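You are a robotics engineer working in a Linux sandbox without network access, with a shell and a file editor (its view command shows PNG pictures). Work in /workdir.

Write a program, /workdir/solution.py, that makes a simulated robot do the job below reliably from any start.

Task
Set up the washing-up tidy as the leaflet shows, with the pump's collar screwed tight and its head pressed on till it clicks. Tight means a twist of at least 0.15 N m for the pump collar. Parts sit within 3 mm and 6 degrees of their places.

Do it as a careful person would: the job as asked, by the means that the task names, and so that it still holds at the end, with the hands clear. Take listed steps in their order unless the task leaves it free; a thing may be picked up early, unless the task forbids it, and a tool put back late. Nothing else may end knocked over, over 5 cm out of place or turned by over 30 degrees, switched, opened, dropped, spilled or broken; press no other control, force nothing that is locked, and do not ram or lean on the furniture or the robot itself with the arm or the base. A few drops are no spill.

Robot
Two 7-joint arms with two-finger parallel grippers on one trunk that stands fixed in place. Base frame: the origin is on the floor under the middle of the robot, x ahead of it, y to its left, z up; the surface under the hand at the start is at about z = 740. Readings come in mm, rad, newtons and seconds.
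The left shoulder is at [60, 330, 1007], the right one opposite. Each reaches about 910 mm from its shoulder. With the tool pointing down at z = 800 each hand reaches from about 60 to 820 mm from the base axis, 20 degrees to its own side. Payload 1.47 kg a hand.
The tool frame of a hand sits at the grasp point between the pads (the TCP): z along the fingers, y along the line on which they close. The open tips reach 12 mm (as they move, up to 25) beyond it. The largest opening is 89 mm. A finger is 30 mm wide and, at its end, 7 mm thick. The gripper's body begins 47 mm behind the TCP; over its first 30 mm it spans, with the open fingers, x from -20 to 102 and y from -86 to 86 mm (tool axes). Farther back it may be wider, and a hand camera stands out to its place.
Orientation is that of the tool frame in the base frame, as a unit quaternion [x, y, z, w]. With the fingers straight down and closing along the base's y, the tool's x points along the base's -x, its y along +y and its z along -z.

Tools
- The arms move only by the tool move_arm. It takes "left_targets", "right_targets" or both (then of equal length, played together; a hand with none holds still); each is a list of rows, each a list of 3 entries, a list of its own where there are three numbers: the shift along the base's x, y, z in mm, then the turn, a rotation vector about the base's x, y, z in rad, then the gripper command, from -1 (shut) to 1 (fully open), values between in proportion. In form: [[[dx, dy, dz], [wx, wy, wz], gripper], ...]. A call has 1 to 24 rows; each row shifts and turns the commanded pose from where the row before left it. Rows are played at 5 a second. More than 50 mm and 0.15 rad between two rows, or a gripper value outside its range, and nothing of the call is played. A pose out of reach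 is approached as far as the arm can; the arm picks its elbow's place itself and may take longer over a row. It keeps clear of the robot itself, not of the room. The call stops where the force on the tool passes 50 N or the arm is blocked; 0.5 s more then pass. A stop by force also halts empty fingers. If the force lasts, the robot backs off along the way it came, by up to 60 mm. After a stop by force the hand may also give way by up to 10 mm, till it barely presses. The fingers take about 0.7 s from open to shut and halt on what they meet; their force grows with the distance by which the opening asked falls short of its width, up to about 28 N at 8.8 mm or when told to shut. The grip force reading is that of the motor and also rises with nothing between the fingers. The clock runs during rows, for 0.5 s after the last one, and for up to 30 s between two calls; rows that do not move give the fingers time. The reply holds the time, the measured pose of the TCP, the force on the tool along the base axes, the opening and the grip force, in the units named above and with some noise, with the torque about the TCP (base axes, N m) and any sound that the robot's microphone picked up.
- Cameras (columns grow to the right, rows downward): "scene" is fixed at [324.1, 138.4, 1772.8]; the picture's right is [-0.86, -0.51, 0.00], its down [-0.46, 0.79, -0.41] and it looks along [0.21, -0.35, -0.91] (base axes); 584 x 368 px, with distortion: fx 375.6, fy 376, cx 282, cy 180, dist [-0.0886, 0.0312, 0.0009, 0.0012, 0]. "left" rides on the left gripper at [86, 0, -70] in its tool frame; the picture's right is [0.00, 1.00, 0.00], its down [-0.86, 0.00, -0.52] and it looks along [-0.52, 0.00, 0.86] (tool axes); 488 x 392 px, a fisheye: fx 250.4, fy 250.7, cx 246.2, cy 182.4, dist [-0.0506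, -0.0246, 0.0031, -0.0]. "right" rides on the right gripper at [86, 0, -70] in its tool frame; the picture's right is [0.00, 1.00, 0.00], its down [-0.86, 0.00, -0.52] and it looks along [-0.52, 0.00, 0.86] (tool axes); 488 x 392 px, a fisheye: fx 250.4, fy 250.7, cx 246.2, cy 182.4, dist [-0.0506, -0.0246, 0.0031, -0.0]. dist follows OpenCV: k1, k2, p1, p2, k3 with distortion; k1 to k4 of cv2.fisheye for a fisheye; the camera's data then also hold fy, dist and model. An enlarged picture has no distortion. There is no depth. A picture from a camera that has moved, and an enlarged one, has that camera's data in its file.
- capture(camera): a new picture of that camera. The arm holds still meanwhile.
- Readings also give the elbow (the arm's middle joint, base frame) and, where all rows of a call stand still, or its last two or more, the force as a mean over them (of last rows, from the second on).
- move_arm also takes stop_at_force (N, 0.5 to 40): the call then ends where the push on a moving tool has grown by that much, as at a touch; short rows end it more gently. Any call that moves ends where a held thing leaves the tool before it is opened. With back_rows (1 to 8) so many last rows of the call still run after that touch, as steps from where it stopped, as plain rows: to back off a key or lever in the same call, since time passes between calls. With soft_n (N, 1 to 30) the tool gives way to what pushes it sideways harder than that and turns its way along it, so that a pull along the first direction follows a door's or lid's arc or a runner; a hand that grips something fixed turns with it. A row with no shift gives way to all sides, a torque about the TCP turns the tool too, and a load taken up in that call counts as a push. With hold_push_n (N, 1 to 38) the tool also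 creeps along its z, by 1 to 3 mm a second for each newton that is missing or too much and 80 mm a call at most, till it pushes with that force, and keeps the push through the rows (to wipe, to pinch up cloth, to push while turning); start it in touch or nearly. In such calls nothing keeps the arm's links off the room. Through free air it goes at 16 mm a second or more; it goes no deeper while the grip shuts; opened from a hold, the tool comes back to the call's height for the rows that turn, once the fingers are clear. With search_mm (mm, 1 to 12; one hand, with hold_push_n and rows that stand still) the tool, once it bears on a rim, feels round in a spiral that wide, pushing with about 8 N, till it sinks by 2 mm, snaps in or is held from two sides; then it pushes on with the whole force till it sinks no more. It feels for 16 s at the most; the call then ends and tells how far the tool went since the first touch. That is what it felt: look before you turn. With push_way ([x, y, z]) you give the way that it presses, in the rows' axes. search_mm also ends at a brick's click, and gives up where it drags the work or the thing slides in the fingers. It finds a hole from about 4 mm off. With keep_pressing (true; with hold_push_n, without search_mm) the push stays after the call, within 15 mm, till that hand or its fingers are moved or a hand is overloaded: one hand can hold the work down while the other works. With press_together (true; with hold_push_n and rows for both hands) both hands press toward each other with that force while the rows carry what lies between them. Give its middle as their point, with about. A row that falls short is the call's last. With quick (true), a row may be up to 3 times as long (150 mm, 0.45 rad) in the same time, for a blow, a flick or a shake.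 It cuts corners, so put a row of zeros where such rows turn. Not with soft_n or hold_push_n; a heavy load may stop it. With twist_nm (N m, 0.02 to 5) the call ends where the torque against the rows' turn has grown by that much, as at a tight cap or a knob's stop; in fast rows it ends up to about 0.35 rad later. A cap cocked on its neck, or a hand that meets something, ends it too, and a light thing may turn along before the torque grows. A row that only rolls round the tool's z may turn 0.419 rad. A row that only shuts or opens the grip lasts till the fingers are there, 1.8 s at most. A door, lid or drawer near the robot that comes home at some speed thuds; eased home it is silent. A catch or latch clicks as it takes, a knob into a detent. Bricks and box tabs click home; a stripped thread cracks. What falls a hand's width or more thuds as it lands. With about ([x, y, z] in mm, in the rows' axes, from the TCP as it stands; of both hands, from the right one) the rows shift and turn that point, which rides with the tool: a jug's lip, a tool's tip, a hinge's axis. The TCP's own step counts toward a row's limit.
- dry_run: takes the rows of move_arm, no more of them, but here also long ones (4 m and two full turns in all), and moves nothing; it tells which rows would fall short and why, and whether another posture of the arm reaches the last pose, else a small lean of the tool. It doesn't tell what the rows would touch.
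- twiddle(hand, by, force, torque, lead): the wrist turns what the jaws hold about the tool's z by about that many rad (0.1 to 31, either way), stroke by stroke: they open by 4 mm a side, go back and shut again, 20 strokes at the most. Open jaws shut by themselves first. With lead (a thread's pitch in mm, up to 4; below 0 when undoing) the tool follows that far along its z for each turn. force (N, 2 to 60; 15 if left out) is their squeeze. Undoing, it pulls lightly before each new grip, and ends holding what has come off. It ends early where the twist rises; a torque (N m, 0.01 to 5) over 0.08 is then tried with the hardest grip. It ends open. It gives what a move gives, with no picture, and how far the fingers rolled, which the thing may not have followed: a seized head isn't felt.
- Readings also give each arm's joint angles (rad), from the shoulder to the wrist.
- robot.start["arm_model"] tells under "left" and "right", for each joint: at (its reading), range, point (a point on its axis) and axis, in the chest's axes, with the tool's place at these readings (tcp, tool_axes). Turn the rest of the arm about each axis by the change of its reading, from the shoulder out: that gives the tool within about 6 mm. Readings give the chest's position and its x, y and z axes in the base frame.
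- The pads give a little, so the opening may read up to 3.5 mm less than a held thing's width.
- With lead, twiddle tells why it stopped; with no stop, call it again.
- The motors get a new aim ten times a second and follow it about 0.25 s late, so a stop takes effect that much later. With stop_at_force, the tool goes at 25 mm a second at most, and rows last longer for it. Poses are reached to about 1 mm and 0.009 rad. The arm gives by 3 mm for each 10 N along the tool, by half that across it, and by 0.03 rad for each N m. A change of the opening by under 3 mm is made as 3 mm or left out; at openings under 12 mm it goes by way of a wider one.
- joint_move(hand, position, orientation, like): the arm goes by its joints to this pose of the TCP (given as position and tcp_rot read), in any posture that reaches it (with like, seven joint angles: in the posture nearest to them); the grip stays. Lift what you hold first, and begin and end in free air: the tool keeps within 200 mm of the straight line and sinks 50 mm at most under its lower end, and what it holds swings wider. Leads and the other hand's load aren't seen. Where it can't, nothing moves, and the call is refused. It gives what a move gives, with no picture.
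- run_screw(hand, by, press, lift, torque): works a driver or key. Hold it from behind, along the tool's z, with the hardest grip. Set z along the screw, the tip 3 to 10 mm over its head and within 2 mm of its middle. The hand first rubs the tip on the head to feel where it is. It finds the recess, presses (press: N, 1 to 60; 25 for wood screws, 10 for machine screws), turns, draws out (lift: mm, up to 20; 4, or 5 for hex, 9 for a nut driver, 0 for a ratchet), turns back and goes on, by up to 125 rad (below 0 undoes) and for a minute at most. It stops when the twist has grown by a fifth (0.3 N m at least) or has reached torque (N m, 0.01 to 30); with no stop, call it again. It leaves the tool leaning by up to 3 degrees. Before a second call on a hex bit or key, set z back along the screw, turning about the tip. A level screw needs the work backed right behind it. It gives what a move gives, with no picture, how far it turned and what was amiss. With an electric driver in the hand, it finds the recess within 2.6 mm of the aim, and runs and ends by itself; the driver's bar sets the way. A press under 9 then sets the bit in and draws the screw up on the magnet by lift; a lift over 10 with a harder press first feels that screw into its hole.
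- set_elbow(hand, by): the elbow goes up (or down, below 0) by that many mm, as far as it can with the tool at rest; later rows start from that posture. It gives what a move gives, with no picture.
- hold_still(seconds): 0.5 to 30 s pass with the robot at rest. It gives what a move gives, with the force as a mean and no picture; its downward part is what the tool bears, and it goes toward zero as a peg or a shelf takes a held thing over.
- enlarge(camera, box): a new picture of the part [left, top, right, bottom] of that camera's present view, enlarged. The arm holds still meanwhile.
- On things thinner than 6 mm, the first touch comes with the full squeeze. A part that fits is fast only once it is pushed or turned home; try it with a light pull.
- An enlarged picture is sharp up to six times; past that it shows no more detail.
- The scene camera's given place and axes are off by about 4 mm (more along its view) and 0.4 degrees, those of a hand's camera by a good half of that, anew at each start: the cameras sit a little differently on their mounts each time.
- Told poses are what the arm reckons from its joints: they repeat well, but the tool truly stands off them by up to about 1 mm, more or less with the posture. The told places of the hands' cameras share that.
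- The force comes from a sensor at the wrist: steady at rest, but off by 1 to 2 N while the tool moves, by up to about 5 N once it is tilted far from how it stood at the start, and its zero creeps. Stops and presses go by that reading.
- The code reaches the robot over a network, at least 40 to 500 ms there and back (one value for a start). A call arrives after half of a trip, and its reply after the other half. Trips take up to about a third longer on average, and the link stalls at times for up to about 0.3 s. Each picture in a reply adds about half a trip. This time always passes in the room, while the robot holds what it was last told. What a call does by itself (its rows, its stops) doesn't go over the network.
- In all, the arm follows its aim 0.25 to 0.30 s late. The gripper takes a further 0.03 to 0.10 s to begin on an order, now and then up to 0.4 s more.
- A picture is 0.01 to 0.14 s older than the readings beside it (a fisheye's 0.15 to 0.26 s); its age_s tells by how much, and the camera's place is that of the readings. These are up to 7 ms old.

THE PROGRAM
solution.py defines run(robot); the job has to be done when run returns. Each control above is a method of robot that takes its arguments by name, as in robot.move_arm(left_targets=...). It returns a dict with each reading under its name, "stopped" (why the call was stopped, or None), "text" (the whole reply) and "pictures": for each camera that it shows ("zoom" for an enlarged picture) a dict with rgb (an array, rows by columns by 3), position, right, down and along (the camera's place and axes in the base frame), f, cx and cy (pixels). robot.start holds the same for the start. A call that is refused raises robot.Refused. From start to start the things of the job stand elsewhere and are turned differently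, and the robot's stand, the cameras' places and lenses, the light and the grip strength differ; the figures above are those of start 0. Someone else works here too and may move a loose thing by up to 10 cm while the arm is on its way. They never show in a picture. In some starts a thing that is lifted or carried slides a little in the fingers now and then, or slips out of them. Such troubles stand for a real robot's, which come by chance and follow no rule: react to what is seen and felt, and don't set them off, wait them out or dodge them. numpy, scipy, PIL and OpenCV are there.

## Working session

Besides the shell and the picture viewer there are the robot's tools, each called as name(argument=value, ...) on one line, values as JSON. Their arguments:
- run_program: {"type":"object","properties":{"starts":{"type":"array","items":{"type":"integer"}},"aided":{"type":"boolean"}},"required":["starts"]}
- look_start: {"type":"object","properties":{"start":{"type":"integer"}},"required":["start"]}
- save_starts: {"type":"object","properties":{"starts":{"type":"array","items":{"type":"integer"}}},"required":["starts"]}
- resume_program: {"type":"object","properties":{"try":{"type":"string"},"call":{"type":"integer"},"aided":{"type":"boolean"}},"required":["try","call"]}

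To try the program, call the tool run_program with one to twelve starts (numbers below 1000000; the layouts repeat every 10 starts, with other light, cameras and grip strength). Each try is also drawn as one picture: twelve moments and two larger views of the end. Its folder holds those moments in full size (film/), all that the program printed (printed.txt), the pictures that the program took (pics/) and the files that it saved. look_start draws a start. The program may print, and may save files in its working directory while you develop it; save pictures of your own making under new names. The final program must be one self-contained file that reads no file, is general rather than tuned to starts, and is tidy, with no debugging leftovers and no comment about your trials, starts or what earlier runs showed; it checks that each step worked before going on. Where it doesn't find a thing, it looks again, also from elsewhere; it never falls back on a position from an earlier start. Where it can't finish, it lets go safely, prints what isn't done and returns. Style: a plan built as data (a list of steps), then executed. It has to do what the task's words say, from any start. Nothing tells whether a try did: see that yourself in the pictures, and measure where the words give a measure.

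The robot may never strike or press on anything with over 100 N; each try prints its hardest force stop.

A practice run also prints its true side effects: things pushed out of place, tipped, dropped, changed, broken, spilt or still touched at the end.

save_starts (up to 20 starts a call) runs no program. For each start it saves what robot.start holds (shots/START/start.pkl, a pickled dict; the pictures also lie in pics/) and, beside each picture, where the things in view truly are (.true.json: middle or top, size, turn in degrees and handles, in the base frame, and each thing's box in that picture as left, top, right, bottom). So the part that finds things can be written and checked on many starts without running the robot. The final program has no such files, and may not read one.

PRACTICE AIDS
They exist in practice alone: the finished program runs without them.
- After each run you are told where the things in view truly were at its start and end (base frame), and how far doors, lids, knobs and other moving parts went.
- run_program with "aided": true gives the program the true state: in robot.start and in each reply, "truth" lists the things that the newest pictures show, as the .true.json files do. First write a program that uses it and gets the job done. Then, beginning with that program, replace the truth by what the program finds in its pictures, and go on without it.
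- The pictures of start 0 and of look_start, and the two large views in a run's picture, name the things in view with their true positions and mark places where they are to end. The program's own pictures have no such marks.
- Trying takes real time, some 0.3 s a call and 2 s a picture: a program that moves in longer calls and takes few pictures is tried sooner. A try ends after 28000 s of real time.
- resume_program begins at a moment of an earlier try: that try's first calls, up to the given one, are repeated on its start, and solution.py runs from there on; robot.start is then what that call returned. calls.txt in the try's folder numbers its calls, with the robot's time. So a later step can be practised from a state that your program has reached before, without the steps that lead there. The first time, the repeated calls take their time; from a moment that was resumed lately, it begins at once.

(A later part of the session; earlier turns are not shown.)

```bash
cd /workdir; cat src/g_rig.py src/h_sight.py
```

```text
# ---------------------------------------------------------------- moving and looking

UNSEEN = TABLE + 235                # till the bench has been looked over, things are taken to stand this high
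WALLS = np.array([420, -595])       # the bench's back and side wall, from the tray's middle


class Setback(Exception):
    """Something didn't go as meant; the step is taken up anew."""


class Refusal(Setback):
    """The robot refused a call."""


class Rig:
    """The robot with its arms, and what is known of the things on the bench."""

    def __init__(self, robot):
        self.robot, self.things = robot, make_things()
        self.seats = make_seats(self.things)
        self.arms = [Arm(hand, robot.start) for hand in ('left', 'right')]
        self.floor = UNSEEN     # the hands stay above this
        self.settled = True
        self.clicks = 0         # how many have been heard

    @contextmanager
    def keeping_above(self, floor):
        self.floor = floor
        try:
            yield
        finally:
            self.floor = TABLE if self.things.leaflet.pose is not None else UNSEEN

    def other(self, arm):
        return self.arms[arm is self.arms[0]]

    def placed(self, *but):
        """The things whose poses are known, but for these."""
        return [thing for thing in vars(self.things).values() if thing.pose is not None and thing not in but]

    def seats_of(self, thing):
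        """Those seats and holders of a thing whose places are known."""
        return [seat for seat in vars(self.seats).values() if seat.part is thing and {seat.base, seat.frame} <= set(self.placed())]

    def homes(self, thing):
        """For each of them, the poses in which it may be there."""
        return [seat.likely_poses for seat in self.seats_of(thing)]

    def room(self, arm, *but, parked=False):
        """The arm's surroundings without its load and the things named, if need be with the other arm taken as parked."""
        other = self.other(arm)
        balls = other.balls((PARKED if parked else other.joints)[None])[0]
        return Room(self.placed(arm.held, *but), balls, self.floor, self.walls(arm))

    def walls(self, arm):
        """Where the walls are; till the tray shows that, the arm goes no farther out than it has to."""
        if self.things.tray.pose is not None:
            return WALLS + self.things.tray.pose[:2, 3]
        limbs = arm.limb_balls(arm.joints[None])[0]
        return 950, min(-520, (limbs[:, 1] - limbs[:, 3]).min() - FAR)

    def call(self, control, **arguments):
        """Runs a control that gives readings, and tells why it was stopped, if it was."""
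        try:
            reply = getattr(self.robot, control)(**arguments)
        except self.robot.Refused as refusal:
            log('   refused', control, refusal)  # dev
            raise Refusal(f'{control} was refused: {refusal}') from refusal
        watch_reply(self, control, arguments, reply)  # dev
        self.settled = control == 'hold_still'
        self.clicks += any(word in reply['text'].partition('heard:')[2] for word in ('snap', 'click'))
        for arm in self.arms:
            arm.read(reply)
        for arm in self.arms:
            if arm.held and arm.opening < 2:
                thing, arm.held = arm.held, None
                thing.lose()
                raise Setback(f'the {thing.name} slipped out of the fingers')
        return reply['stopped']

    def play(self, arm, rows, **options):
        """Plays (shift, turn) rows with the gripper as it is told to be."""
        rows = [[list(map(float, shift)), list(map(float, turn)), arm.order] for shift, turn in rows]
        for first in range(0, len(rows), 24):
            stopped = self.call('move_arm', **{f'{arm.hand}_targets': rows[first:first + 24]}, **options)
            if stopped:
                return stopped
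        return None

    def slide(self, arm, target, step=20.0, **options):
        """Moves the tool along a straight line, by `step` mm a row."""
        twist = twist_between(arm.tool, target, np.zeros(3))
        count = int(max(length(twist[:3]) / step, length(twist[3:]) / 0.08)) + 1
        return self.play(arm, [(twist[:3] / count, twist[3:] / count)] * count, **options)

    def open_to(self, arm, opening):
        arm.held, arm.order = None, float(np.clip(opening / 44 - 1, -1, 1))
        self.play(arm, [(np.zeros(3), np.zeros(3))])

    def take_posture(self, arm, joints, tool=None, halvings=2):
        tool = arm.tools(joints[None])[0] if tool is None else tool
        try:
            stopped = self.call('joint_move', hand=arm.hand, position=tool[:3, 3].tolist(), like=joints.tolist(),
                                orientation=Rotation.from_matrix(tool[:3, :3]).as_quat().tolist())
        except Refusal:
            if not halvings:
                raise
            self.take_posture(arm, (arm.joints + joints) / 2, halvings=halvings - 1)
            return self.take_posture(arm, joints, tool, halvings - 1)
        if np.abs(arm.joints - joints).max() > 0.25: log('   posture', np.round(joints, 2), 'got', arm.joints)  # dev
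        if stopped:
            raise Setback(f'the {arm.hand} arm was stopped on its way: {stopped}')

    def follow(self, arm, route, tool=None):
        for joints in route[:-1]:
            self.take_posture(arm, joints)
        self.take_posture(arm, route[-1], tool)

    def park(self, arm):
        if np.abs(arm.joints - PARKED)[:6].max() > 0.1:
            route = find_route(arm, self.room(arm), np.append(PARKED[:6], np.clip(arm.joints[6], -2.5, 2.5)))
            if route is None:
                raise Setback(f'the {arm.hand} arm has no free way back')
            self.follow(arm, route)

    def travel(self, arm, tool, work):
        """Brings the tool through free air to a pose from which it can slide on to the pose `work`."""
        at_work, _ = arm.solve(work[None])
        (joints,), _ = arm.solve(tool[None], at_work)
        if self.room(arm).to_other_arm(arm.balls(np.vstack([at_work, np.linspace(arm.joints, joints, 12)]))).min() < 60:
            self.park(self.other(arm))
        route = find_route(arm, self.room(arm), joints)
        if route is None:
            self.park(self.other(arm))
            route = find_route(arm, self.room(arm), joints)
        if route is None:
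            raise Setback(f'the {arm.hand} arm has no free way there')
        self.follow(arm, route, tool)

    def snap(self, arm, points):
        """An enlarged picture of these points from where the camera is, or None if it doesn't face them."""
        lens, local = arm.lens, carry(inv(arm.tool @ CAMERA), points)
        angle = angle_between(local, Z)
        bent = angle * (1 + sum(k * angle ** (2 * i + 2) for i, k in enumerate(lens['dist'])))
        pixels = unit(local[:, :2]) * (lens['f'] * bent)[:, None] + (lens['cx'], lens['cy'])
        centre, half = (pixels.min(axis=0) + pixels.max(axis=0)) / 2, np.clip(np.ptp(pixels, axis=0).max() / 2, 30, 150)
        size = np.array(lens['rgb'].shape[1::-1])
        if (centre < 0).any() or (centre > size).any():
            return None
        centre = np.clip(centre, half + 1, size - half - 1)
        if not self.settled:
            self.call('hold_still', seconds=0.5)
        reply = self.robot.enlarge(camera=arm.hand, box=[int(v) for v in (*(centre - half), *(centre + half))])
        balls = np.vstack([each.balls(each.joints[None], loaded=False)[0] for each in self.arms])
        return View(reply['pictures']['zoom'], arm, balls)

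    def watch(self, arm, points, unlike=(), but=(), distances=(270, 370, 470), steepness=0.72):
        """Brings the camera to where it sees the points well, and tells whether it got there."""
        room = self.room(arm)
        for joints in plan_view(arm, room, self.room(arm, *but), points, unlike, distances, steepness):
            if np.array_equal(joints, arm.joints):
                return True
            route = find_route(arm, room, joints)
            if route:
                self.follow(arm, route)
                return True
        return False


# ---------------------------------------------------------------- finding and measuring the things

TALLEST = TABLE + 170                           # no part stands higher
AREA = np.array([(-270, -560), (370, 500)])     # where parts may lie, from the tray's middle
TILES = [(-70, -280), (220, -280), (220, 0), (-70, 0), (-70, 290), (220, 290)]


def corners(thing, margin, pose=None):
    """The corners of the box round a thing."""
    box = zip(thing.mesh.points.min(axis=0) - margin, thing.mesh.points.max(axis=0) + margin)
    return carry(thing.pose if pose is None else pose, list(itertools.product(*box)))


def landmarks(thing, pose=None):
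    return carry(thing.pose if pose is None else pose, thing.balls[5::10, :3])


def patch(centre, half):
    """Points spread over a square of the bench."""
    return np.array([(centre[0] + a, centre[1] + b, TABLE + 20) for a, b in itertools.product((-half, 0, half), repeat=2)])


def nearer_arm(rig, point):
    return min(rig.arms, key=lambda arm: abs(arm.pivots[0, 1] - point[1]))


def two_views(rig, points, frame, but, worker=None):
    """Pictures of `frame` by both cameras, from different sides; a worker's camera stays where it is."""
    if worker is None:
        worker = nearer_arm(rig, points.mean(axis=0))
        if length((rig.other(worker).tool[:3, 3] - points.mean(axis=0))[:2]) < 150:
            rig.park(rig.other(worker))
        rig.watch(worker, points, but=but)
    rig.watch(rig.other(worker), points, [(worker.tool @ CAMERA)[:3, 3]], but)
    views = [view for view in (rig.snap(rig.other(worker), frame), rig.snap(worker, frame)) if view]
    if not views:
        raise Setback('neither camera faces the work')
    return views


def identify(rig, thing, pose, worker=None):
    """Takes a close look at where a thing is thought to lie; gives its best fit there or near by, if any is convincing."""
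    views = two_views(rig, landmarks(thing, pose), corners(thing, 22, pose), thing.stack, worker)
    search = Search(thing, views, rig.placed(thing))
    rivals = search.candidates(carry(pose, thing.mesh.middle)[:2] + [[-30], [30]], rig.homes(thing), 2400)
    return search.best([pose] + rivals[:4])


def confirm(rig, thing, worker):
    """Sees that a thing still lies about where it did, and takes its pose anew."""
    guess = identify(rig, thing, thing.pose, worker)
    if guess is None:
        thing.lose()
        raise Setback(f'the {thing.name} is not where it was')
    thing.move_to(guess.pose)


def single_out(rig, thing, poses):
    """Looks closely at up to three of these places, till one shows the thing plainly; it takes the best pose seen."""
    guesses = []
    for _ in range(3):
        if poses and not any(guess.score > PLAIN for guess in guesses):
            guesses += filter(None, [identify(rig, thing, poses[0])])
            poses = [pose for pose in poses if length(carry(pose - poses[0], thing.mesh.middle)) > 25]
    if guesses:
        thing.move_to(max(guesses, key=attrgetter('score')).pose)


def look_over(rig, centre, earlier):
    """Pictures a square of the bench from above, from another side than the earlier pictures of it."""
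    arm = nearer_arm(rig, centre)
    if abs(rig.other(arm).tool[1, 3] - centre[1]) < 330:
        rig.park(rig.other(arm))
    rig.watch(arm, patch(centre, 80), [view.eye for view in earlier], [rig.things.tray], (400, 470), 0.95)
    return [view for view in [rig.snap(arm, patch(centre, 165))] if view]


def seek(rig, things):
    """Looks for lost things: first round where they last were, then all over the bench, then from other sides."""
    middle = (rig.things.tray.last if rig.things.tray.pose is None else rig.things.tray.pose)[:2, 3]
    nearby = [tuple(carry(thing.last, thing.mesh.middle)[:2]) for thing in things if thing.last is not None]
    tiles, pictures = [tuple(middle + tile) for tile in TILES], {}
    for arm in rig.arms:
        rig.park(arm)
    with rig.keeping_above(TALLEST):
        for centres in filter(None, [2 * nearby, tiles, tiles, tiles]):
            for centre in centres:
                pictures[centre] = pictures.get(centre, []) + look_over(rig, centre, pictures.get(centre, []))
            views = sum(pictures.values(), [])
            if centres is tiles:
                measure(rig, [Guess(thing, thing.pose, GROUNDED) for thing in (rig.things.board, rig.things.leaflet)], views)
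            for thing in (thing for thing in things if thing.pose is None and views):
                poses = Search(thing, views, rig.placed()).candidates(middle + AREA, rig.homes(thing))
                log('  seek', thing.name, [(carry(p, thing.mesh.middle).round().tolist(), round(MERITS[id(p)], 2)) for p in poses[:3]])  # dev
                holders = [seat.pose for seat in rig.seats_of(thing) if seat.base is rig.things.board and thing.last is None]
                single_out(rig, thing, holders + poses)
            if all(thing.pose is not None for thing in things):
                return


def need(rig, *things):
    """Makes sure that the poses of these things are known."""
    for thing in things:
        if thing.pose is None:
            seek(rig, [thing])
        if thing.pose is None:
            raise Setback(f'the {thing.name} is not to be found')


def overview(rig):
    """Finds the board, the tray and the leaflet in wide pictures from high up."""
    fixtures, views = (rig.things.board, rig.things.tray, rig.things.leaflet), []
    for _ in range(3):
        for arm in rig.arms:
            centre = (640, 0.35 * arm.pivots[0, 1])
            rig.park(rig.other(arm))
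            rig.watch(arm, patch(centre, 100), [view.eye for view in views if view.arm is arm], (), (520, 600), 0.9)
            views += [view for view in [rig.snap(arm, patch(centre, 330))] if view]
            arm.white = np.median([view.rgb[::4, ::4] for view in views if view.arm is arm], axis=(0, 1, 2))
        for thing in (thing for thing in fixtures if thing.pose is None):
            search = Search(thing, views, rig.placed())
            guess = search.best(search.candidates(BENCH, count=30000)[:4])
            thing.pose = guess and search.relief.settle(thing, levelled(guess.pose, thing.mesh.middle)[None])[0]
        if all(thing.pose is not None for thing in fixtures):
            return
    raise Setback('the board, the tray and the leaflet are not all in sight')


def calibrate(rig):
    """Finds how the cameras sit on their mounts, from pictures of the tray from six sides."""
    tray, views = rig.things.tray, []
    for _, arm in itertools.product(range(3), rig.arms):
        rig.park(rig.other(arm))
        rig.watch(arm, landmarks(tray), [view.eye for view in views if view.arm is arm], [tray], (280, 340))
        views += [view for view in [rig.snap(arm, corners(tray, 12))] if view]
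    guess, = fit([Guess(tray, tray.pose, GROUNDED * [1, 1, 0.25, 1, 1, 1])], views, [], WIDE + FINE, True, 500)
    show(guess, views, [])  # dev
    for arm in rig.arms: log('   mount', np.round(twist_between(np.eye(4), arm.mount, np.zeros(3)) * [1, 1, 1, 57.3, 57.3, 57.3], 2))  # dev
    if guess.score < SURE:
        tray.lose()
        raise Setback('the tray is not where it seemed to be')
    tray.pose = guess.pose


def survey(rig):
    things = rig.things
    with rig.keeping_above(UNSEEN):
        overview(rig)
    with rig.keeping_above(TALLEST):
        calibrate(rig)
    seek(rig, [things.barrel, things.rail, things.flask, things.cradle, things.brush, things.dish, things.head, things.collar])


def measure(rig, guesses, views):
    """Fits the guesses to the views together. Things that fit take their new poses; the others are given back."""
    others = [(thing.mesh, thing.pose) for thing in rig.placed(*(guess.thing for guess in guesses))]
    for guess in guesses:
        guess.pose = refit(guess, views, others + [other.body for other in guesses if other is not guess]).pose
    fit(guesses, views, others, FINE[1:])
    for guess in guesses: show(guess, views, others + [g.body for g in guesses if g is not guess], guess.score < KEPT)  # dev
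    for guess in reversed(guesses):
        if guess.score > KEPT:
            guess.thing.move_to(guess.pose)
    for arm in rig.arms:
        if arm.held:
            arm.hold = inv(arm.tool) @ arm.held.pose
    return [guess.thing for guess in guesses if guess.score <= KEPT]


def guess_hold(arm):
    """A guess at the pose of what is held, which may have slid or swung between the pads."""
    twists = [np.hstack([-sag * Z, side * swing * DEG * arm.tool[:3, 1]])
              for swing, sag in ((7, 0), (7, 8), (18, 0), (18, 8), (36, 0), (36, 8), (60, 0), (85, 0)) for side in (-1, 1)]
    return Guess(arm.held, arm.held.pose, LOOSE, [twisted(arm.held.pose, twist, arm.tool[:3, 3]) for twist in twists])


def guess_lean(thing):
    """A guess at the pose of a thing that was stood up and may have tipped."""
    return Guess(thing, thing.pose, LOOSE, [thing.pose @ turned(5 * DEG * axis) for axis in (X, Y, -X, -Y)])


def guess_upright(thing):
    return Guess(thing, levelled(thing.pose, thing.mesh.middle), LEVEL)


def seat_views(rig, seat, worker=None):
    """Two pictures of a part and the rim of its seat."""
    rim = carry(seat.pose, list(itertools.product((-25, 25), (-25, 25), (seat.depth - 15, seat.depth))))
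    points = np.vstack([landmarks(seat.part)[::2], rim[1::2] + 8 * Z])
    return two_views(rig, points, np.vstack([corners(seat.part, 10), rim]), seat.part.stack, worker)


def inspect(rig, seat, worker=None):
    """Measures a part against its seat and tells whether it sits there."""
    part, base = seat.part, seat.base
    views = seat_views(rig, seat, worker)
    unseen = measure(rig, [guess_lean(part), guess_upright(base)], views)
    for thing in unseen:
        thing.lose()
    if unseen:
        raise Setback(f'the {unseen[0].name} is not seen in its place')
    log('   seated miss', np.round(seat.miss * [1, 1, 1, 57.3, 57.3, 57.3], 1), seat.holds)  # dev
    base.riders = base.riders | {part} if seat.holds else base.riders - {part}
    return seat.holds
```

```bash
cd /workdir; cat src/j_job.py; cat dev/hooks.py dev/x_drop.py dev/build.py dev/brief.sh dev/ed.py
```

```text
# ---------------------------------------------------------------- handling the parts

TIGHT = 0.23        # the twist to which the collar is screwed, in N m
PITCH = 3.0         # of its thread


def come_near(rig, arm, at, grip):
    """Brings the hand, opened for a grip, to where it can slide in to the pose `at`."""
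    rig.open_to(arm, gap_for(grip['width']))
    rig.travel(arm, withdrawn(at, grip['stand_off']), at)


def close_on(rig, arm, thing, at, grip):
    """Slides the fingers round a thing, shuts them and checks that they hold it."""
    blocked = rig.slide(arm, withdrawn(at, grip['stand_off'] - 12), 5, stop_at_force=6)
    if not blocked and rig.slide(arm, at, 4, stop_at_force=5):
        rig.slide(arm, withdrawn(arm.tool, 1.5))
    blocked = length((arm.tool - at)[:3, 3]) > 4.5
    if not blocked:
        rig.open_to(arm, 0)
    log('   gripped', arm.opening, 'of', grip['width'], 'off', np.round(twist_between(at, arm.tool, np.zeros(3))[:3], 1), 'force', arm.force)  # dev
    if blocked or abs(arm.opening - grip['width'] + 1) > 3.5:
        let_go(rig, arm, grip)
        thing.lose()
        raise Setback(f'the fingers missed the {thing.name}')


def let_go(rig, arm, grip):
    rig.open_to(arm, gap_for(grip['width']))
    rig.slide(arm, withdrawn(arm.tool, grip['stand_off']), 5, stop_at_force=12)


def pick_up(rig, thing, move):
    """Takes a last look at a thing, lifts it and measures how it lies in the fingers; False if it is not as planned."""
    arm, grip, thing.pose = move.arm, move.grip, move.start
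    come_near(rig, arm, move.start @ grip['tool'], grip)
    confirm(rig, thing, arm)
    change = twist_between(move.start, thing.pose, thing.mesh.middle)
    if length(change[:3]) > 5 or length(change[3:]) > 9 * DEG:
        log('   changed', np.round(change, 2))  # dev
        return False
    close_on(rig, arm, thing, thing.pose @ grip['tool'], grip)
    rise = rig.room(arm, thing).rise(thing, thing.pose)
    arm.held, arm.hold, arm.grip, arm.source = thing, inv(arm.tool) @ thing.pose, grip, arm.tool
    if rig.slide(arm, shifted(arm.tool, rise * Z), 5, stop_at_force=12):
        release_at(rig, arm, arm.source)
        thing.lose()
        raise Setback(f'the {thing.name} does not come free')
    views = two_views(rig, landmarks(thing), corners(thing, 18), [thing], arm)
    if measure(rig, [guess_hold(arm)], views):
        raise Setback(f'the {thing.name} is not seen in the fingers')
    return True


def lower(rig, arm, at, height):
    """Lowers the tool to `at`, gently from that height on, till its load bears; tells how far above `at` that was."""
    for above, step, force in ((height, 4, 6), (3, 3, 6), (-8, 1, 4)):
        if arm.tool[2, 3] > at[2, 3] + above and rig.slide(arm, shifted(at, above * Z), step, stop_at_force=force):
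            break
    log('   bears at', np.round(twist_between(at, arm.tool, np.zeros(3)) * [1, 1, 1, 57.3, 57.3, 57.3], 1), 'force', arm.force)  # dev
    return arm.tool[2, 3] - at[2, 3]


def release_at(rig, arm, at):
    lower(rig, arm, at, 10)
    let_go(rig, arm, arm.grip)


def set_down(rig, arm, at):
    """Carries the load to where the tool has the pose `at`, and leaves it there."""
    rig.travel(arm, shifted(at, rig.room(arm).rise(arm.held, at @ arm.hold) * Z), at)
    release_at(rig, arm, at)


def line_up(rig, arm, seat):
    """Holds the load just over its seat, lined up by sight, and gives the tool's pose that seats it."""
    for _ in range(4):
        views = seat_views(rig, seat, arm)
        unseen = measure(rig, [guess_hold(arm), guess_upright(seat.base)], views)
        if seat.base in unseen:
            seat.base.lose()
        if unseen:
            raise Setback(f'the {unseen[0].name} is not seen where it should be')
        miss, at = seat.miss, seat.nearest @ inv(arm.hold)
        log('   miss', np.round(miss * [1, 1, 1, 57.3, 57.3, 57.3], 1))  # dev
        rig.slide(arm, shifted(at, (seat.depth + HOVER) * Z), 5, stop_at_force=6)
        if length(miss[:2]) < 3 and length(miss[3:]) < 3 * DEG:
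            return at
    raise Setback(f'the {seat.part.name} does not stay in line')


def push_down(rig, arm, depth, most):
    """Presses straight down in small steps till a click, that depth or that many newtons; then eases off."""
    touch, unloaded, clicks = arm.tool, arm.force, rig.clicks
    for _ in range(14):
        sunk = touch[2, 3] - arm.tool[2, 3]
        if rig.clicks > clicks or sunk > depth or arm.force[2] - unloaded[2] > most:
            break
        rig.slide(arm, shifted(touch, -(sunk + 3) * Z), 1.5)
        log('   push', np.round((arm.tool - touch)[:3, 3], 1), arm.force - unloaded, rig.clicks)  # dev
    for _ in range(4):
        if arm.force[2] - unloaded[2] > 3:
            rig.slide(arm, shifted(arm.tool, (arm.force - unloaded) * (0.25, 0.25, 0.55)), 3)
            log('   ease', np.round((arm.tool - touch)[:3, 3], 1), arm.force - unloaded)  # dev


def sink_in(rig, arm, seat, at, asides):
    """Lowers the load into its seat and tells whether it went in.

    Where it catches on the rim, it is lowered again from where the hand has given way to, then from the spots aside.
    """
    for aside in [np.zeros(3), *asides]:
        for _ in range(3):
            short = lower(rig, arm, shifted(at, aside), seat.depth + 2.5)
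            if seat.push and short < seat.depth + 3:
                push_down(rig, arm, short + 2, seat.push)
            if arm.tool[2, 3] - at[2, 3] < seat.entered:
                return True
            aside = (arm.tool - at)[:3, 3] * (1, 1, 0)
        rig.slide(arm, shifted(at, aside + (seat.depth + 5) * Z), 5, stop_at_force=12)
    return False


def put_in(rig, seat, move):
    """Carries the load to its seat and lowers it in; where it stands on the rim, it is lined up anew."""
    arm, hover = move.arm, (seat.depth + HOVER) * Z
    at = move.end @ inv(arm.hold)
    rig.travel(arm, shifted(at, hover + 15 * Z), at)
    for asides in ([], fan(1.4 * X, Z, 6), fan(2.6 * Y, Z, 9)):
        rig.slide(arm, shifted(at, hover), 5, stop_at_force=6)
        at = line_up(rig, arm, seat)
        at = meddle(at, seat, len(asides))  # dev
        if sink_in(rig, arm, seat, at, asides):
            return let_go(rig, arm, move.grip)
    raise Setback(f'the {seat.part.name} does not go in')


def drag(rig, thing, move):
    """Presses the finger tips on a thing and draws it along."""
    arm, at = move.arm, move.start @ move.grip['tool']
    come_near(rig, arm, at, move.grip)
    confirm(rig, thing, arm)
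    if thing.apart(thing.pose, move.start) < 2:
        rig.open_to(arm, 0)
        lower(rig, arm, at, 8)
        rig.slide(arm, shifted(arm.tool, (move.end - move.start)[:3, 3]), 3, hold_push_n=4, push_way=[0, 0, -1])
        rig.slide(arm, shifted(arm.tool, 25 * Z), 5, stop_at_force=12)
        thing.pose = move.end
        thing.lose()


def next_move(rig, seat):
    part = seat.part
    rooms = {arm: rig.room(arm, part, parked=True) for arm in rig.arms}
    move = plan_move(rooms, seat, rig.things.board)
    if move.kind is None and not any(arm.held for arm in rig.arms):
        move = plan_drag(rooms, part)
    if move.kind is None:
        part.lose()
        raise Setback(f'there is no way to move the {part.name}')
    log('  move', part.name, describe(move))  # dev
    return move


def fit_part(rig, seat):
    """Brings a part to its seat, if need be by way of the board, and sees that it sits."""
    need(rig, seat.frame, seat.base, seat.part)
    if length(seat.miss[:3]) < 15 and inspect(rig, seat):
        return
    if seat.part.riders:
        raise Setback(f'the {seat.part.name} is off its place, with other parts on it')
    seat.base.riders.discard(seat.part)
    for _ in range(6):
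        need(rig, seat.part)
        move = next_move(rig, seat)
        if move.kind == 'drag':
            drag(rig, seat.part, move)
        elif pick_up(rig, seat.part, move):
            move = next_move(rig, seat)
            if move.kind == 'set down':
                set_down(rig, move.arm, move.end @ inv(move.arm.hold))
                continue
            put_in(rig, seat, move)
            if inspect(rig, seat, move.arm):
                return
    raise Setback(f'the {seat.part.name} does not get to its place')


def come_over(rig, seat, grips):
    """Brings a hand straight over a part on the pump's axis; gives the arm, the grip and the pose to slide down to."""
    part = seat.part
    options = [(cost, arm, grip, pose) for arm in rig.arms for grip, cost, pose in
               zip(grips, *rate_pose(levelled(part.pose, part.mesh.middle), part.sides, 25, arm, rig.room(arm, part, parked=True), grips))]
    cost, arm, grip, pose = min(options, key=itemgetter(0))
    if cost == np.inf:
        raise Setback(f'no hand gets over the {part.name}')
    come_near(rig, arm, pose @ grip['tool'], grip)
    if not inspect(rig, seat, arm):
        raise Setback(f'the {part.name} has come off')
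    return arm, grip, part.turned_like(levelled(part.pose, part.mesh.middle), pose) @ grip['tool']


def top_grips(thing):
    return thing.grips[(thing.grips['flaw'] == 0) & (thing.grips['tool'][:, 2, 2] < -0.999)]


def screw_on(rig, seat):
    """Puts the collar on the flask's neck and turns it till the twist rises."""
    if seat.part not in seat.base.riders or seat.part.pose is None or seat.base.pose is None:
        fit_part(rig, seat)
    arm, grip, at = come_over(rig, seat, top_grips(seat.part))
    close_on(rig, arm, seat.part, at, grip)
    stopped = rig.call('twiddle', hand=arm.hand, by=22, force=20, torque=TIGHT, lead=PITCH)
    seat.part.pose = shifted(seat.part.pose, (arm.tool[2, 3] - at[2, 3]) * Z)
    let_go(rig, arm, grip)
    if not inspect(rig, seat, arm) or 'torque' not in (stopped or '') or seat.miss[2] < -3:
        raise Setback(f'the {seat.part.name} is not tight yet')


def press_on(rig, seat):
    """Puts the head on the pump's stem; unless it has clicked by then, the finger tips press it home."""
    clicks = rig.clicks
    fit_part(rig, seat)
    if rig.clicks == clicks or seat.miss[2] < -3:
        top = pose_of((seat.part.mesh.points[:, 2].max() + tip_length(0)) * Z, UPSIDE_DOWN)
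        arm, grip, at = come_over(rig, seat, np.concatenate([seat.part.grip(spin @ top, 0) for spin in spins(ROUND)]))
        rig.open_to(arm, 0)
        lower(rig, arm, at, 6)
        push_down(rig, arm, seat.loose + 4, 36)
        rig.slide(arm, shifted(at, 25 * Z))
        if not inspect(rig, seat, arm) or seat.miss[2] < -3:
            raise Setback(f'the {seat.part.name} is not home yet')


def turn_true(rig, seat):
    """Turns the head on its stem till the spout points as the leaflet shows."""
    need(rig, seat.frame, seat.base, seat.part)
    for _ in range(3):
        if abs(seat.miss[5]) < 3.5 * DEG:
            return
        arm, grip, at = come_over(rig, seat, top_grips(seat.part))
        close_on(rig, arm, seat.part, at, grip)
        turn = np.hstack([np.zeros(5), seat.miss[5]])
        rig.slide(arm, twisted(arm.tool, turn, arm.tool[:3, 3]))
        seat.part.pose = twisted(seat.part.pose, turn, arm.tool[:3, 3])
        let_go(rig, arm, grip)
        inspect(rig, seat, arm)
    raise Setback(f'the {seat.part.name} does not stay turned')


def look_all_over(rig, *seats):
    """Looks at the finished tidy, and sees to any part that no longer sits."""
    tray = rig.things.tray
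    need(rig, tray, *(seat.part for seat in seats))
    points = np.vstack([landmarks(seat.part)[::6] for seat in seats])
    views = two_views(rig, points, np.vstack([corners(thing, 5) for thing in tray.stack]), tray.stack)
    unseen = measure(rig, [Guess(thing, thing.pose, LEVEL) for thing in [seat.part for seat in reversed(seats)] + [tray]], views)
    for seat in seats:
        log('   final', seat.part.name, np.round(seat.miss * [1, 1, 1, 57.3, 57.3, 57.3], 1), seat.holds, seat.part in unseen)  # dev
    for seat in [seat for seat in seats if seat.part in unseen or not seat.holds]:
        fit_part(rig, seat)


def draw_back(rig):
    for arm in rig.arms:
        rig.park(arm)


def clear_hands(rig):
    """Puts back what is held, or at least down, and draws the hands away from the bench."""
    for arm in sorted(rig.arms, key=lambda arm: arm.held is not None):
        thing = arm.held
        with suppress(Setback):
            if arm.tool[2, 3] < TALLEST + 40:
                rig.slide(arm, shifted(arm.tool, (rig.room(arm).rise(thing, thing.pose) if thing else 50) * Z), 5, stop_at_force=8)
            if thing:
                set_down(rig, arm, arm.source)
        with suppress(Setback):
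            if arm.held:
                release_at(rig, arm, shifted(arm.tool, (TABLE - carry(thing.pose, thing.feet)[:, 2].min()) * Z))
            rig.park(arm)
        if thing:
            thing.lose()


# ---------------------------------------------------------------- the plan

TRIES = 6


@dataclass
class Step:
    title: str
    action: callable
    seats: tuple = ()


def make_plan(seats):
    return [Step('find the tray and the parts', survey),
            Step('set the sponge cradle into the middle pocket', fit_part, (seats.cradle,)),
            Step('set the brush dish into the round pocket', fit_part, (seats.dish,)),
            Step('stand the brush in its dish', fit_part, (seats.brush,)),
            Step('stand the flask in the square pocket', fit_part, (seats.flask,)),
            Step('hang the pump barrel in the flask', fit_part, (seats.barrel,)),
            Step('screw the collar on tight', screw_on, (seats.collar,)),
            Step('press the pump head on till it clicks', press_on, (seats.head,)),
            Step('point the spout at the cradle', turn_true, (seats.head,)),
            Step('stand the cloth rail in its holes', fit_part, (seats.rail,)),
            Step('check that all still sits', look_all_over, (seats.cradle, seats.dish, seats.brush, seats.flask, seats.head, seats.rail)),
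            Step('check the spout', turn_true, (seats.head,)),
            Step('draw the hands back', draw_back)]


def perform(rig, step):
    """Carries out a step, beginning it anew after a setback; tells whether it was done."""
    for _ in range(TRIES):
        try:
            step.action(rig, *step.seats)
            return True
        except Setback as setback:
            print(f'{step.title}: {setback}')
            clear_hands(rig)
    return False


def run(robot):
    robot = Counted(robot)  # dev
    rig = Rig(robot)
    rig = maybe_resumed(rig)  # dev
    plan = make_plan(rig.seats)
    for done, step in enumerate(plan):
        if skip_step(rig, done, step): continue  # dev
        if not perform(rig, step):
            print('Not done:', '; '.join(step.title for step in plan[done:]))
            verdict(rig)  # dev
            return
    print('The washing-up tidy is set up.')
    verdict(rig)  # dev


# ======================================================== development only
import pickle, time, re, os, traceback
from PIL import Image
np.set_printoptions(suppress=True, linewidth=200, precision=2)
SHOWN, MERITS, NOTED, LAST = [], {}, [], {}
_LOG = []
def log(*a):
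    if not _LOG: _LOG.append(open('log.txt', 'w') if not os.getcwd().rstrip('/') == '/workdir' else __import__('sys').stdout)
    print(*a, file=_LOG[0], flush=True)
_print = print
def print(*a, **k):
    if 'file' not in k and _LOG and _LOG[0].name == 'log.txt': log('>>>', *a)
    _print(*a, **k)
def describe(m):
    a, b = m.start @ m.grip['tool'], m.end @ m.grip['tool']
    f = lambda t: 'tilt %.0f az %.0f cam %.0f' % (angle_between(t[:3, 2], -Z) / DEG, heading(t[:3, 2]) / DEG, heading(t[:3, 0]) / DEG)
    return '%s cost %.1f w %.0f flaw %.1f %s | %s -> %s at %s up %s' % (m.arm.hand, m.cost, m.grip['width'], m.grip['flaw'], m.kind, f(a), f(b), np.round(m.end[:3, 3]), np.round(m.end[:3, 2], 1))
def overlay(v, mesh, pose, others):
    im = np.clip(v.rgb * 1.3, 0, 255).astype('u1').copy()
    for u in v.project(carry(pose, v.outline(mesh, pose, 300, others)[0]))[0]:
        cv2.circle(im, (int(round(u[0])), int(round(u[1]))), 1, (255, 0, 255), -1)
    up = -v.pose[2, :2]
    k = int(round(np.arctan2(up[0], up[1]) / (np.pi / 2))) % 4
    return np.ascontiguousarray(np.rot90(im, -k))
def note(search, g):
    NOTED.append('t%.0f s%.2f g%.0f c%.2f' % (angle_between(g.pose[:3, 2], Z) / DEG, g.score, g.gain, search.rate(g.pose[None], 2.0)[1][0]))
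def show(g, views, others, bad=False):
    n = len(SHOWN); SHOWN.append(g.thing.name)
    log('   [%d]%s %s mid %s tilt %.1f yaw %.1f score %.2f %s share %s moved %.1f' % (n, ' BAD' * bool(bad), g.thing.name, np.round(g.middle, 1), angle_between(g.pose[:3, 2], Z) / DEG, heading(g.pose[:3, 0]) / DEG, g.score, g.scores, g.shares,
        length(g.middle - g.thing.middle) if g.thing.pose is not None else -1), '{%s}' % ' | '.join(NOTED) if len(NOTED) > 1 or (bad and NOTED) else '')
    NOTED.clear()
    if views and _LOG[0].name == 'log.txt':
        os.makedirs('fits', exist_ok=True)
        Image.fromarray(np.hstack([cv2.resize(overlay(v, *g.body, others), (488, 488)) for v in views[:6]])).save('fits/%03d.jpg' % n, quality=88)
        pickle.dump(dict(name=g.thing.name, pose=g.pose, views=[v.raw for v in views], poses={k: t.pose for k, t in vars(LAST['rig'].things).items()}, mounts={a.hand: a.mount for a in LAST['rig'].arms}, whites={a.hand: a.white for a in LAST['rig'].arms}), open('fits/%03d.pkl' % n, 'wb'))
_V0 = View.__init__
def _vinit(s, p, a, b):
    _V0(s, p, a, b); s.raw = dict(hand=a.hand, pic={k: v for k, v in p.items() if k != 'rgb'}, png=cv2.imencode('.png', p['rgb'])[1], balls=b.astype('f4'))
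View.__init__ = _vinit
NAMES = {'tidy tray': 'tray', 'tidy parts board': 'board', 'sponge cradle': 'cradle', 'brush dish': 'dish', 'palm brush': 'brush', 'square flask': 'flask', 'pump barrel': 'barrel', 'pump collar': 'collar', 'pump head': 'head', 'cloth rail': 'rail'}
def watch_reply(rig, control, arguments, reply):
    LAST['t'] = reply.get('t'); LAST['rig'] = rig
    heard = reply['text'].partition('heard:')[2].split('\n')[0]
    stop = reply['stopped'] or ''
    if heard or (stop and not ('as much as was asked' in stop and arguments.get('stop_at_force', 0) <= 4)) or control == 'twiddle' or 'search_mm' in arguments:
        extra = [l for l in reply['text'].split('\n') if re.match('fingers|strokes|search|felt', l)]
        log('   ! call %d t %.0f' % (rig.robot.n, reply['t']), control, arguments.get('stop_at_force', ''), stop[:150], 'HEARD' * bool(heard), heard, *extra)
        if 'search_mm' in arguments: log(reply['text'].split('\n')[-3:])
class Counted:
    def __init__(s, robot): s.r, s.n, s.start, s.Refused = robot, 0, robot.start, robot.Refused
    def __getattr__(s, name):
        f = getattr(s.r, name)
        def g(**k):
            r = f(**k); s.n += 1
            return r
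        return g
RESUME = None
def skip_step(rig, k, step):
    if RESUME and k < RESUME['step']: return True
    st = {'poses': {n: t.pose for n, t in vars(rig.things).items()}, 'lasts': {n: t.last for n, t in vars(rig.things).items()}, 'riders': {n: [r.name for r in t.riders] for n, t in vars(rig.things).items()},
          'mounts': [a.mount for a in rig.arms], 'whites': [a.white for a in rig.arms], 'orders': [a.order for a in rig.arms], 'joints': [a.joints for a in rig.arms], 'call': rig.robot.n, 'step': k,
          'start': {n: v for n, v in rig.robot.start.items() if n != 'pictures'}, 'lens': {a.hand: {**a.lens, 'rgb': np.zeros(a.lens['rgb'].shape[:2] + (0,))} for a in rig.arms}}
    pickle.dump(st, open('state%d.pkl' % k, 'wb')); log('STEP', k, step.title, 'call', rig.robot.n, 't', LAST.get('t'), 'cpu %.0f' % time.process_time())
def restore(robot, st):
    robot.start = {**st['start'], 'pictures': st['lens']}; robot.n = st['call']
    rig = Rig(robot); by = {t.name: t for t in vars(rig.things).values()}
    for n, p in st['poses'].items():
        t = getattr(rig.things, n); t.pose, t.last, t.riders = p, st['lasts'][n], {by[r] for r in st['riders'][n]}
    for a, m, o, w, j in zip(rig.arms, st['mounts'], st['orders'], st['whites'], st['joints']): a.mount, a.order, a.white, a.joints = m, o, w, j; a.tool = a.tools(j[None])[0]
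    rig.floor = TABLE; LAST['rig'] = rig
    return rig
def maybe_resumed(rig):
    log('start')
    if not RESUME: return rig
    rig = restore(rig.robot, RESUME); rig.call('hold_still', seconds=0.5)
    return rig
def meddle(at, seat, attempt): return at
def verdict(rig): log('END call', rig.robot.n, 't', LAST.get('t'), 'cpu %.0f' % time.process_time())

# fault injection: every part is let fall once somewhere on its way
DROPQ, DRNG = {'sponge cradle', 'brush dish', 'palm brush', 'flask', 'pump barrel', 'pump collar', 'pump head', 'cloth rail'}, []
_travel = Rig.travel
def travel(rig, arm, tool, work):
    if arm.held and arm.held.name in DROPQ:
        if not DRNG: DRNG.append(np.random.default_rng(int(rig.robot.start['pictures']['left']['f'] * 1000)))
        DROPQ.remove(arm.held.name)
        (joints,), _ = arm.solve(tool[None], arm.solve(work[None])[0])
        rig.park(rig.other(arm))
        stops = [arm.joints] + (find_route(arm, rig.room(arm), joints) or [arm.joints])
        s = DRNG[0].uniform(0, len(stops) - 1); k = int(s)
        rig.follow(arm, stops[1:k + 1] + [stops[k] + (s - k) * (stops[k + 1] - stops[k])])
        log('   DROP', arm.held.name, 'from', np.round(arm.held.middle))
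        way = unit((tool - arm.tool)[:3, 3] * (1, 1, 0)) * 4
        r = rig.robot.move_arm(**{arm.hand + '_targets': [[way.tolist(), [0, 0, 0], min(1.0, (arm.opening + 14) / 44 - 1)]] * 4})
        arm.read(r); thing, arm.held = arm.held, None; arm.order = min(1.0, arm.opening / 44 - 1); thing.lose()
        raise Setback('the %s was let fall by the test' % thing.name)
    _travel(rig, arm, tool, work)
Rig.travel = travel
import sys, glob, re, pickle
final = '--final' in sys.argv
text = ''.join(open(f).read() for f in sorted(glob.glob('/workdir/src/*.py')))
if final:
    text = ''.join(l for l in text.splitlines(True) if not l.rstrip().endswith('# dev'))
else:
    text += open('/workdir/dev/hooks.py').read()
    for f in sys.argv[1:]:
        if f.endswith('.pkl'):
            text += 'RESUME = pickle.loads(%r)\n' % open(f, 'rb').read(); print('resume at call', pickle.load(open(f, 'rb'))['call'])
        else: text += open(f).read()
open('/workdir/solution.py', 'w').write(text)
compile(text, 'solution.py', 'exec'); print(len(text.splitlines()), 'lines')
#!/bin/bash
# brief.sh run : the notable lines of a run's log
grep -E "BAD|>>>|^   !|  move |changed|refused|posture|searched|False|STEP|END|seek" runs/$1/log.txt | sed -E 's/np.float64//g; s/: the force on the tool changed by.*//; s/ cpu [0-9]+//' | cut -c1-${2:-210}
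def sub(f, a, b, n=1):
    f = '/workdir/src/' + f
    t = open(f).read(); assert t.count(a) >= 1, (f, a); open(f, 'w').write(t.replace(a, b) if n == 0 else t.replace(a, b, n))
def between(f, a, b, new):
    f = '/workdir/src/' + f
    t = open(f).read(); i = t.index(a); j = t.index(b, i) if b else len(t); open(f, 'w').write(t[:i] + new + t[j:])
```

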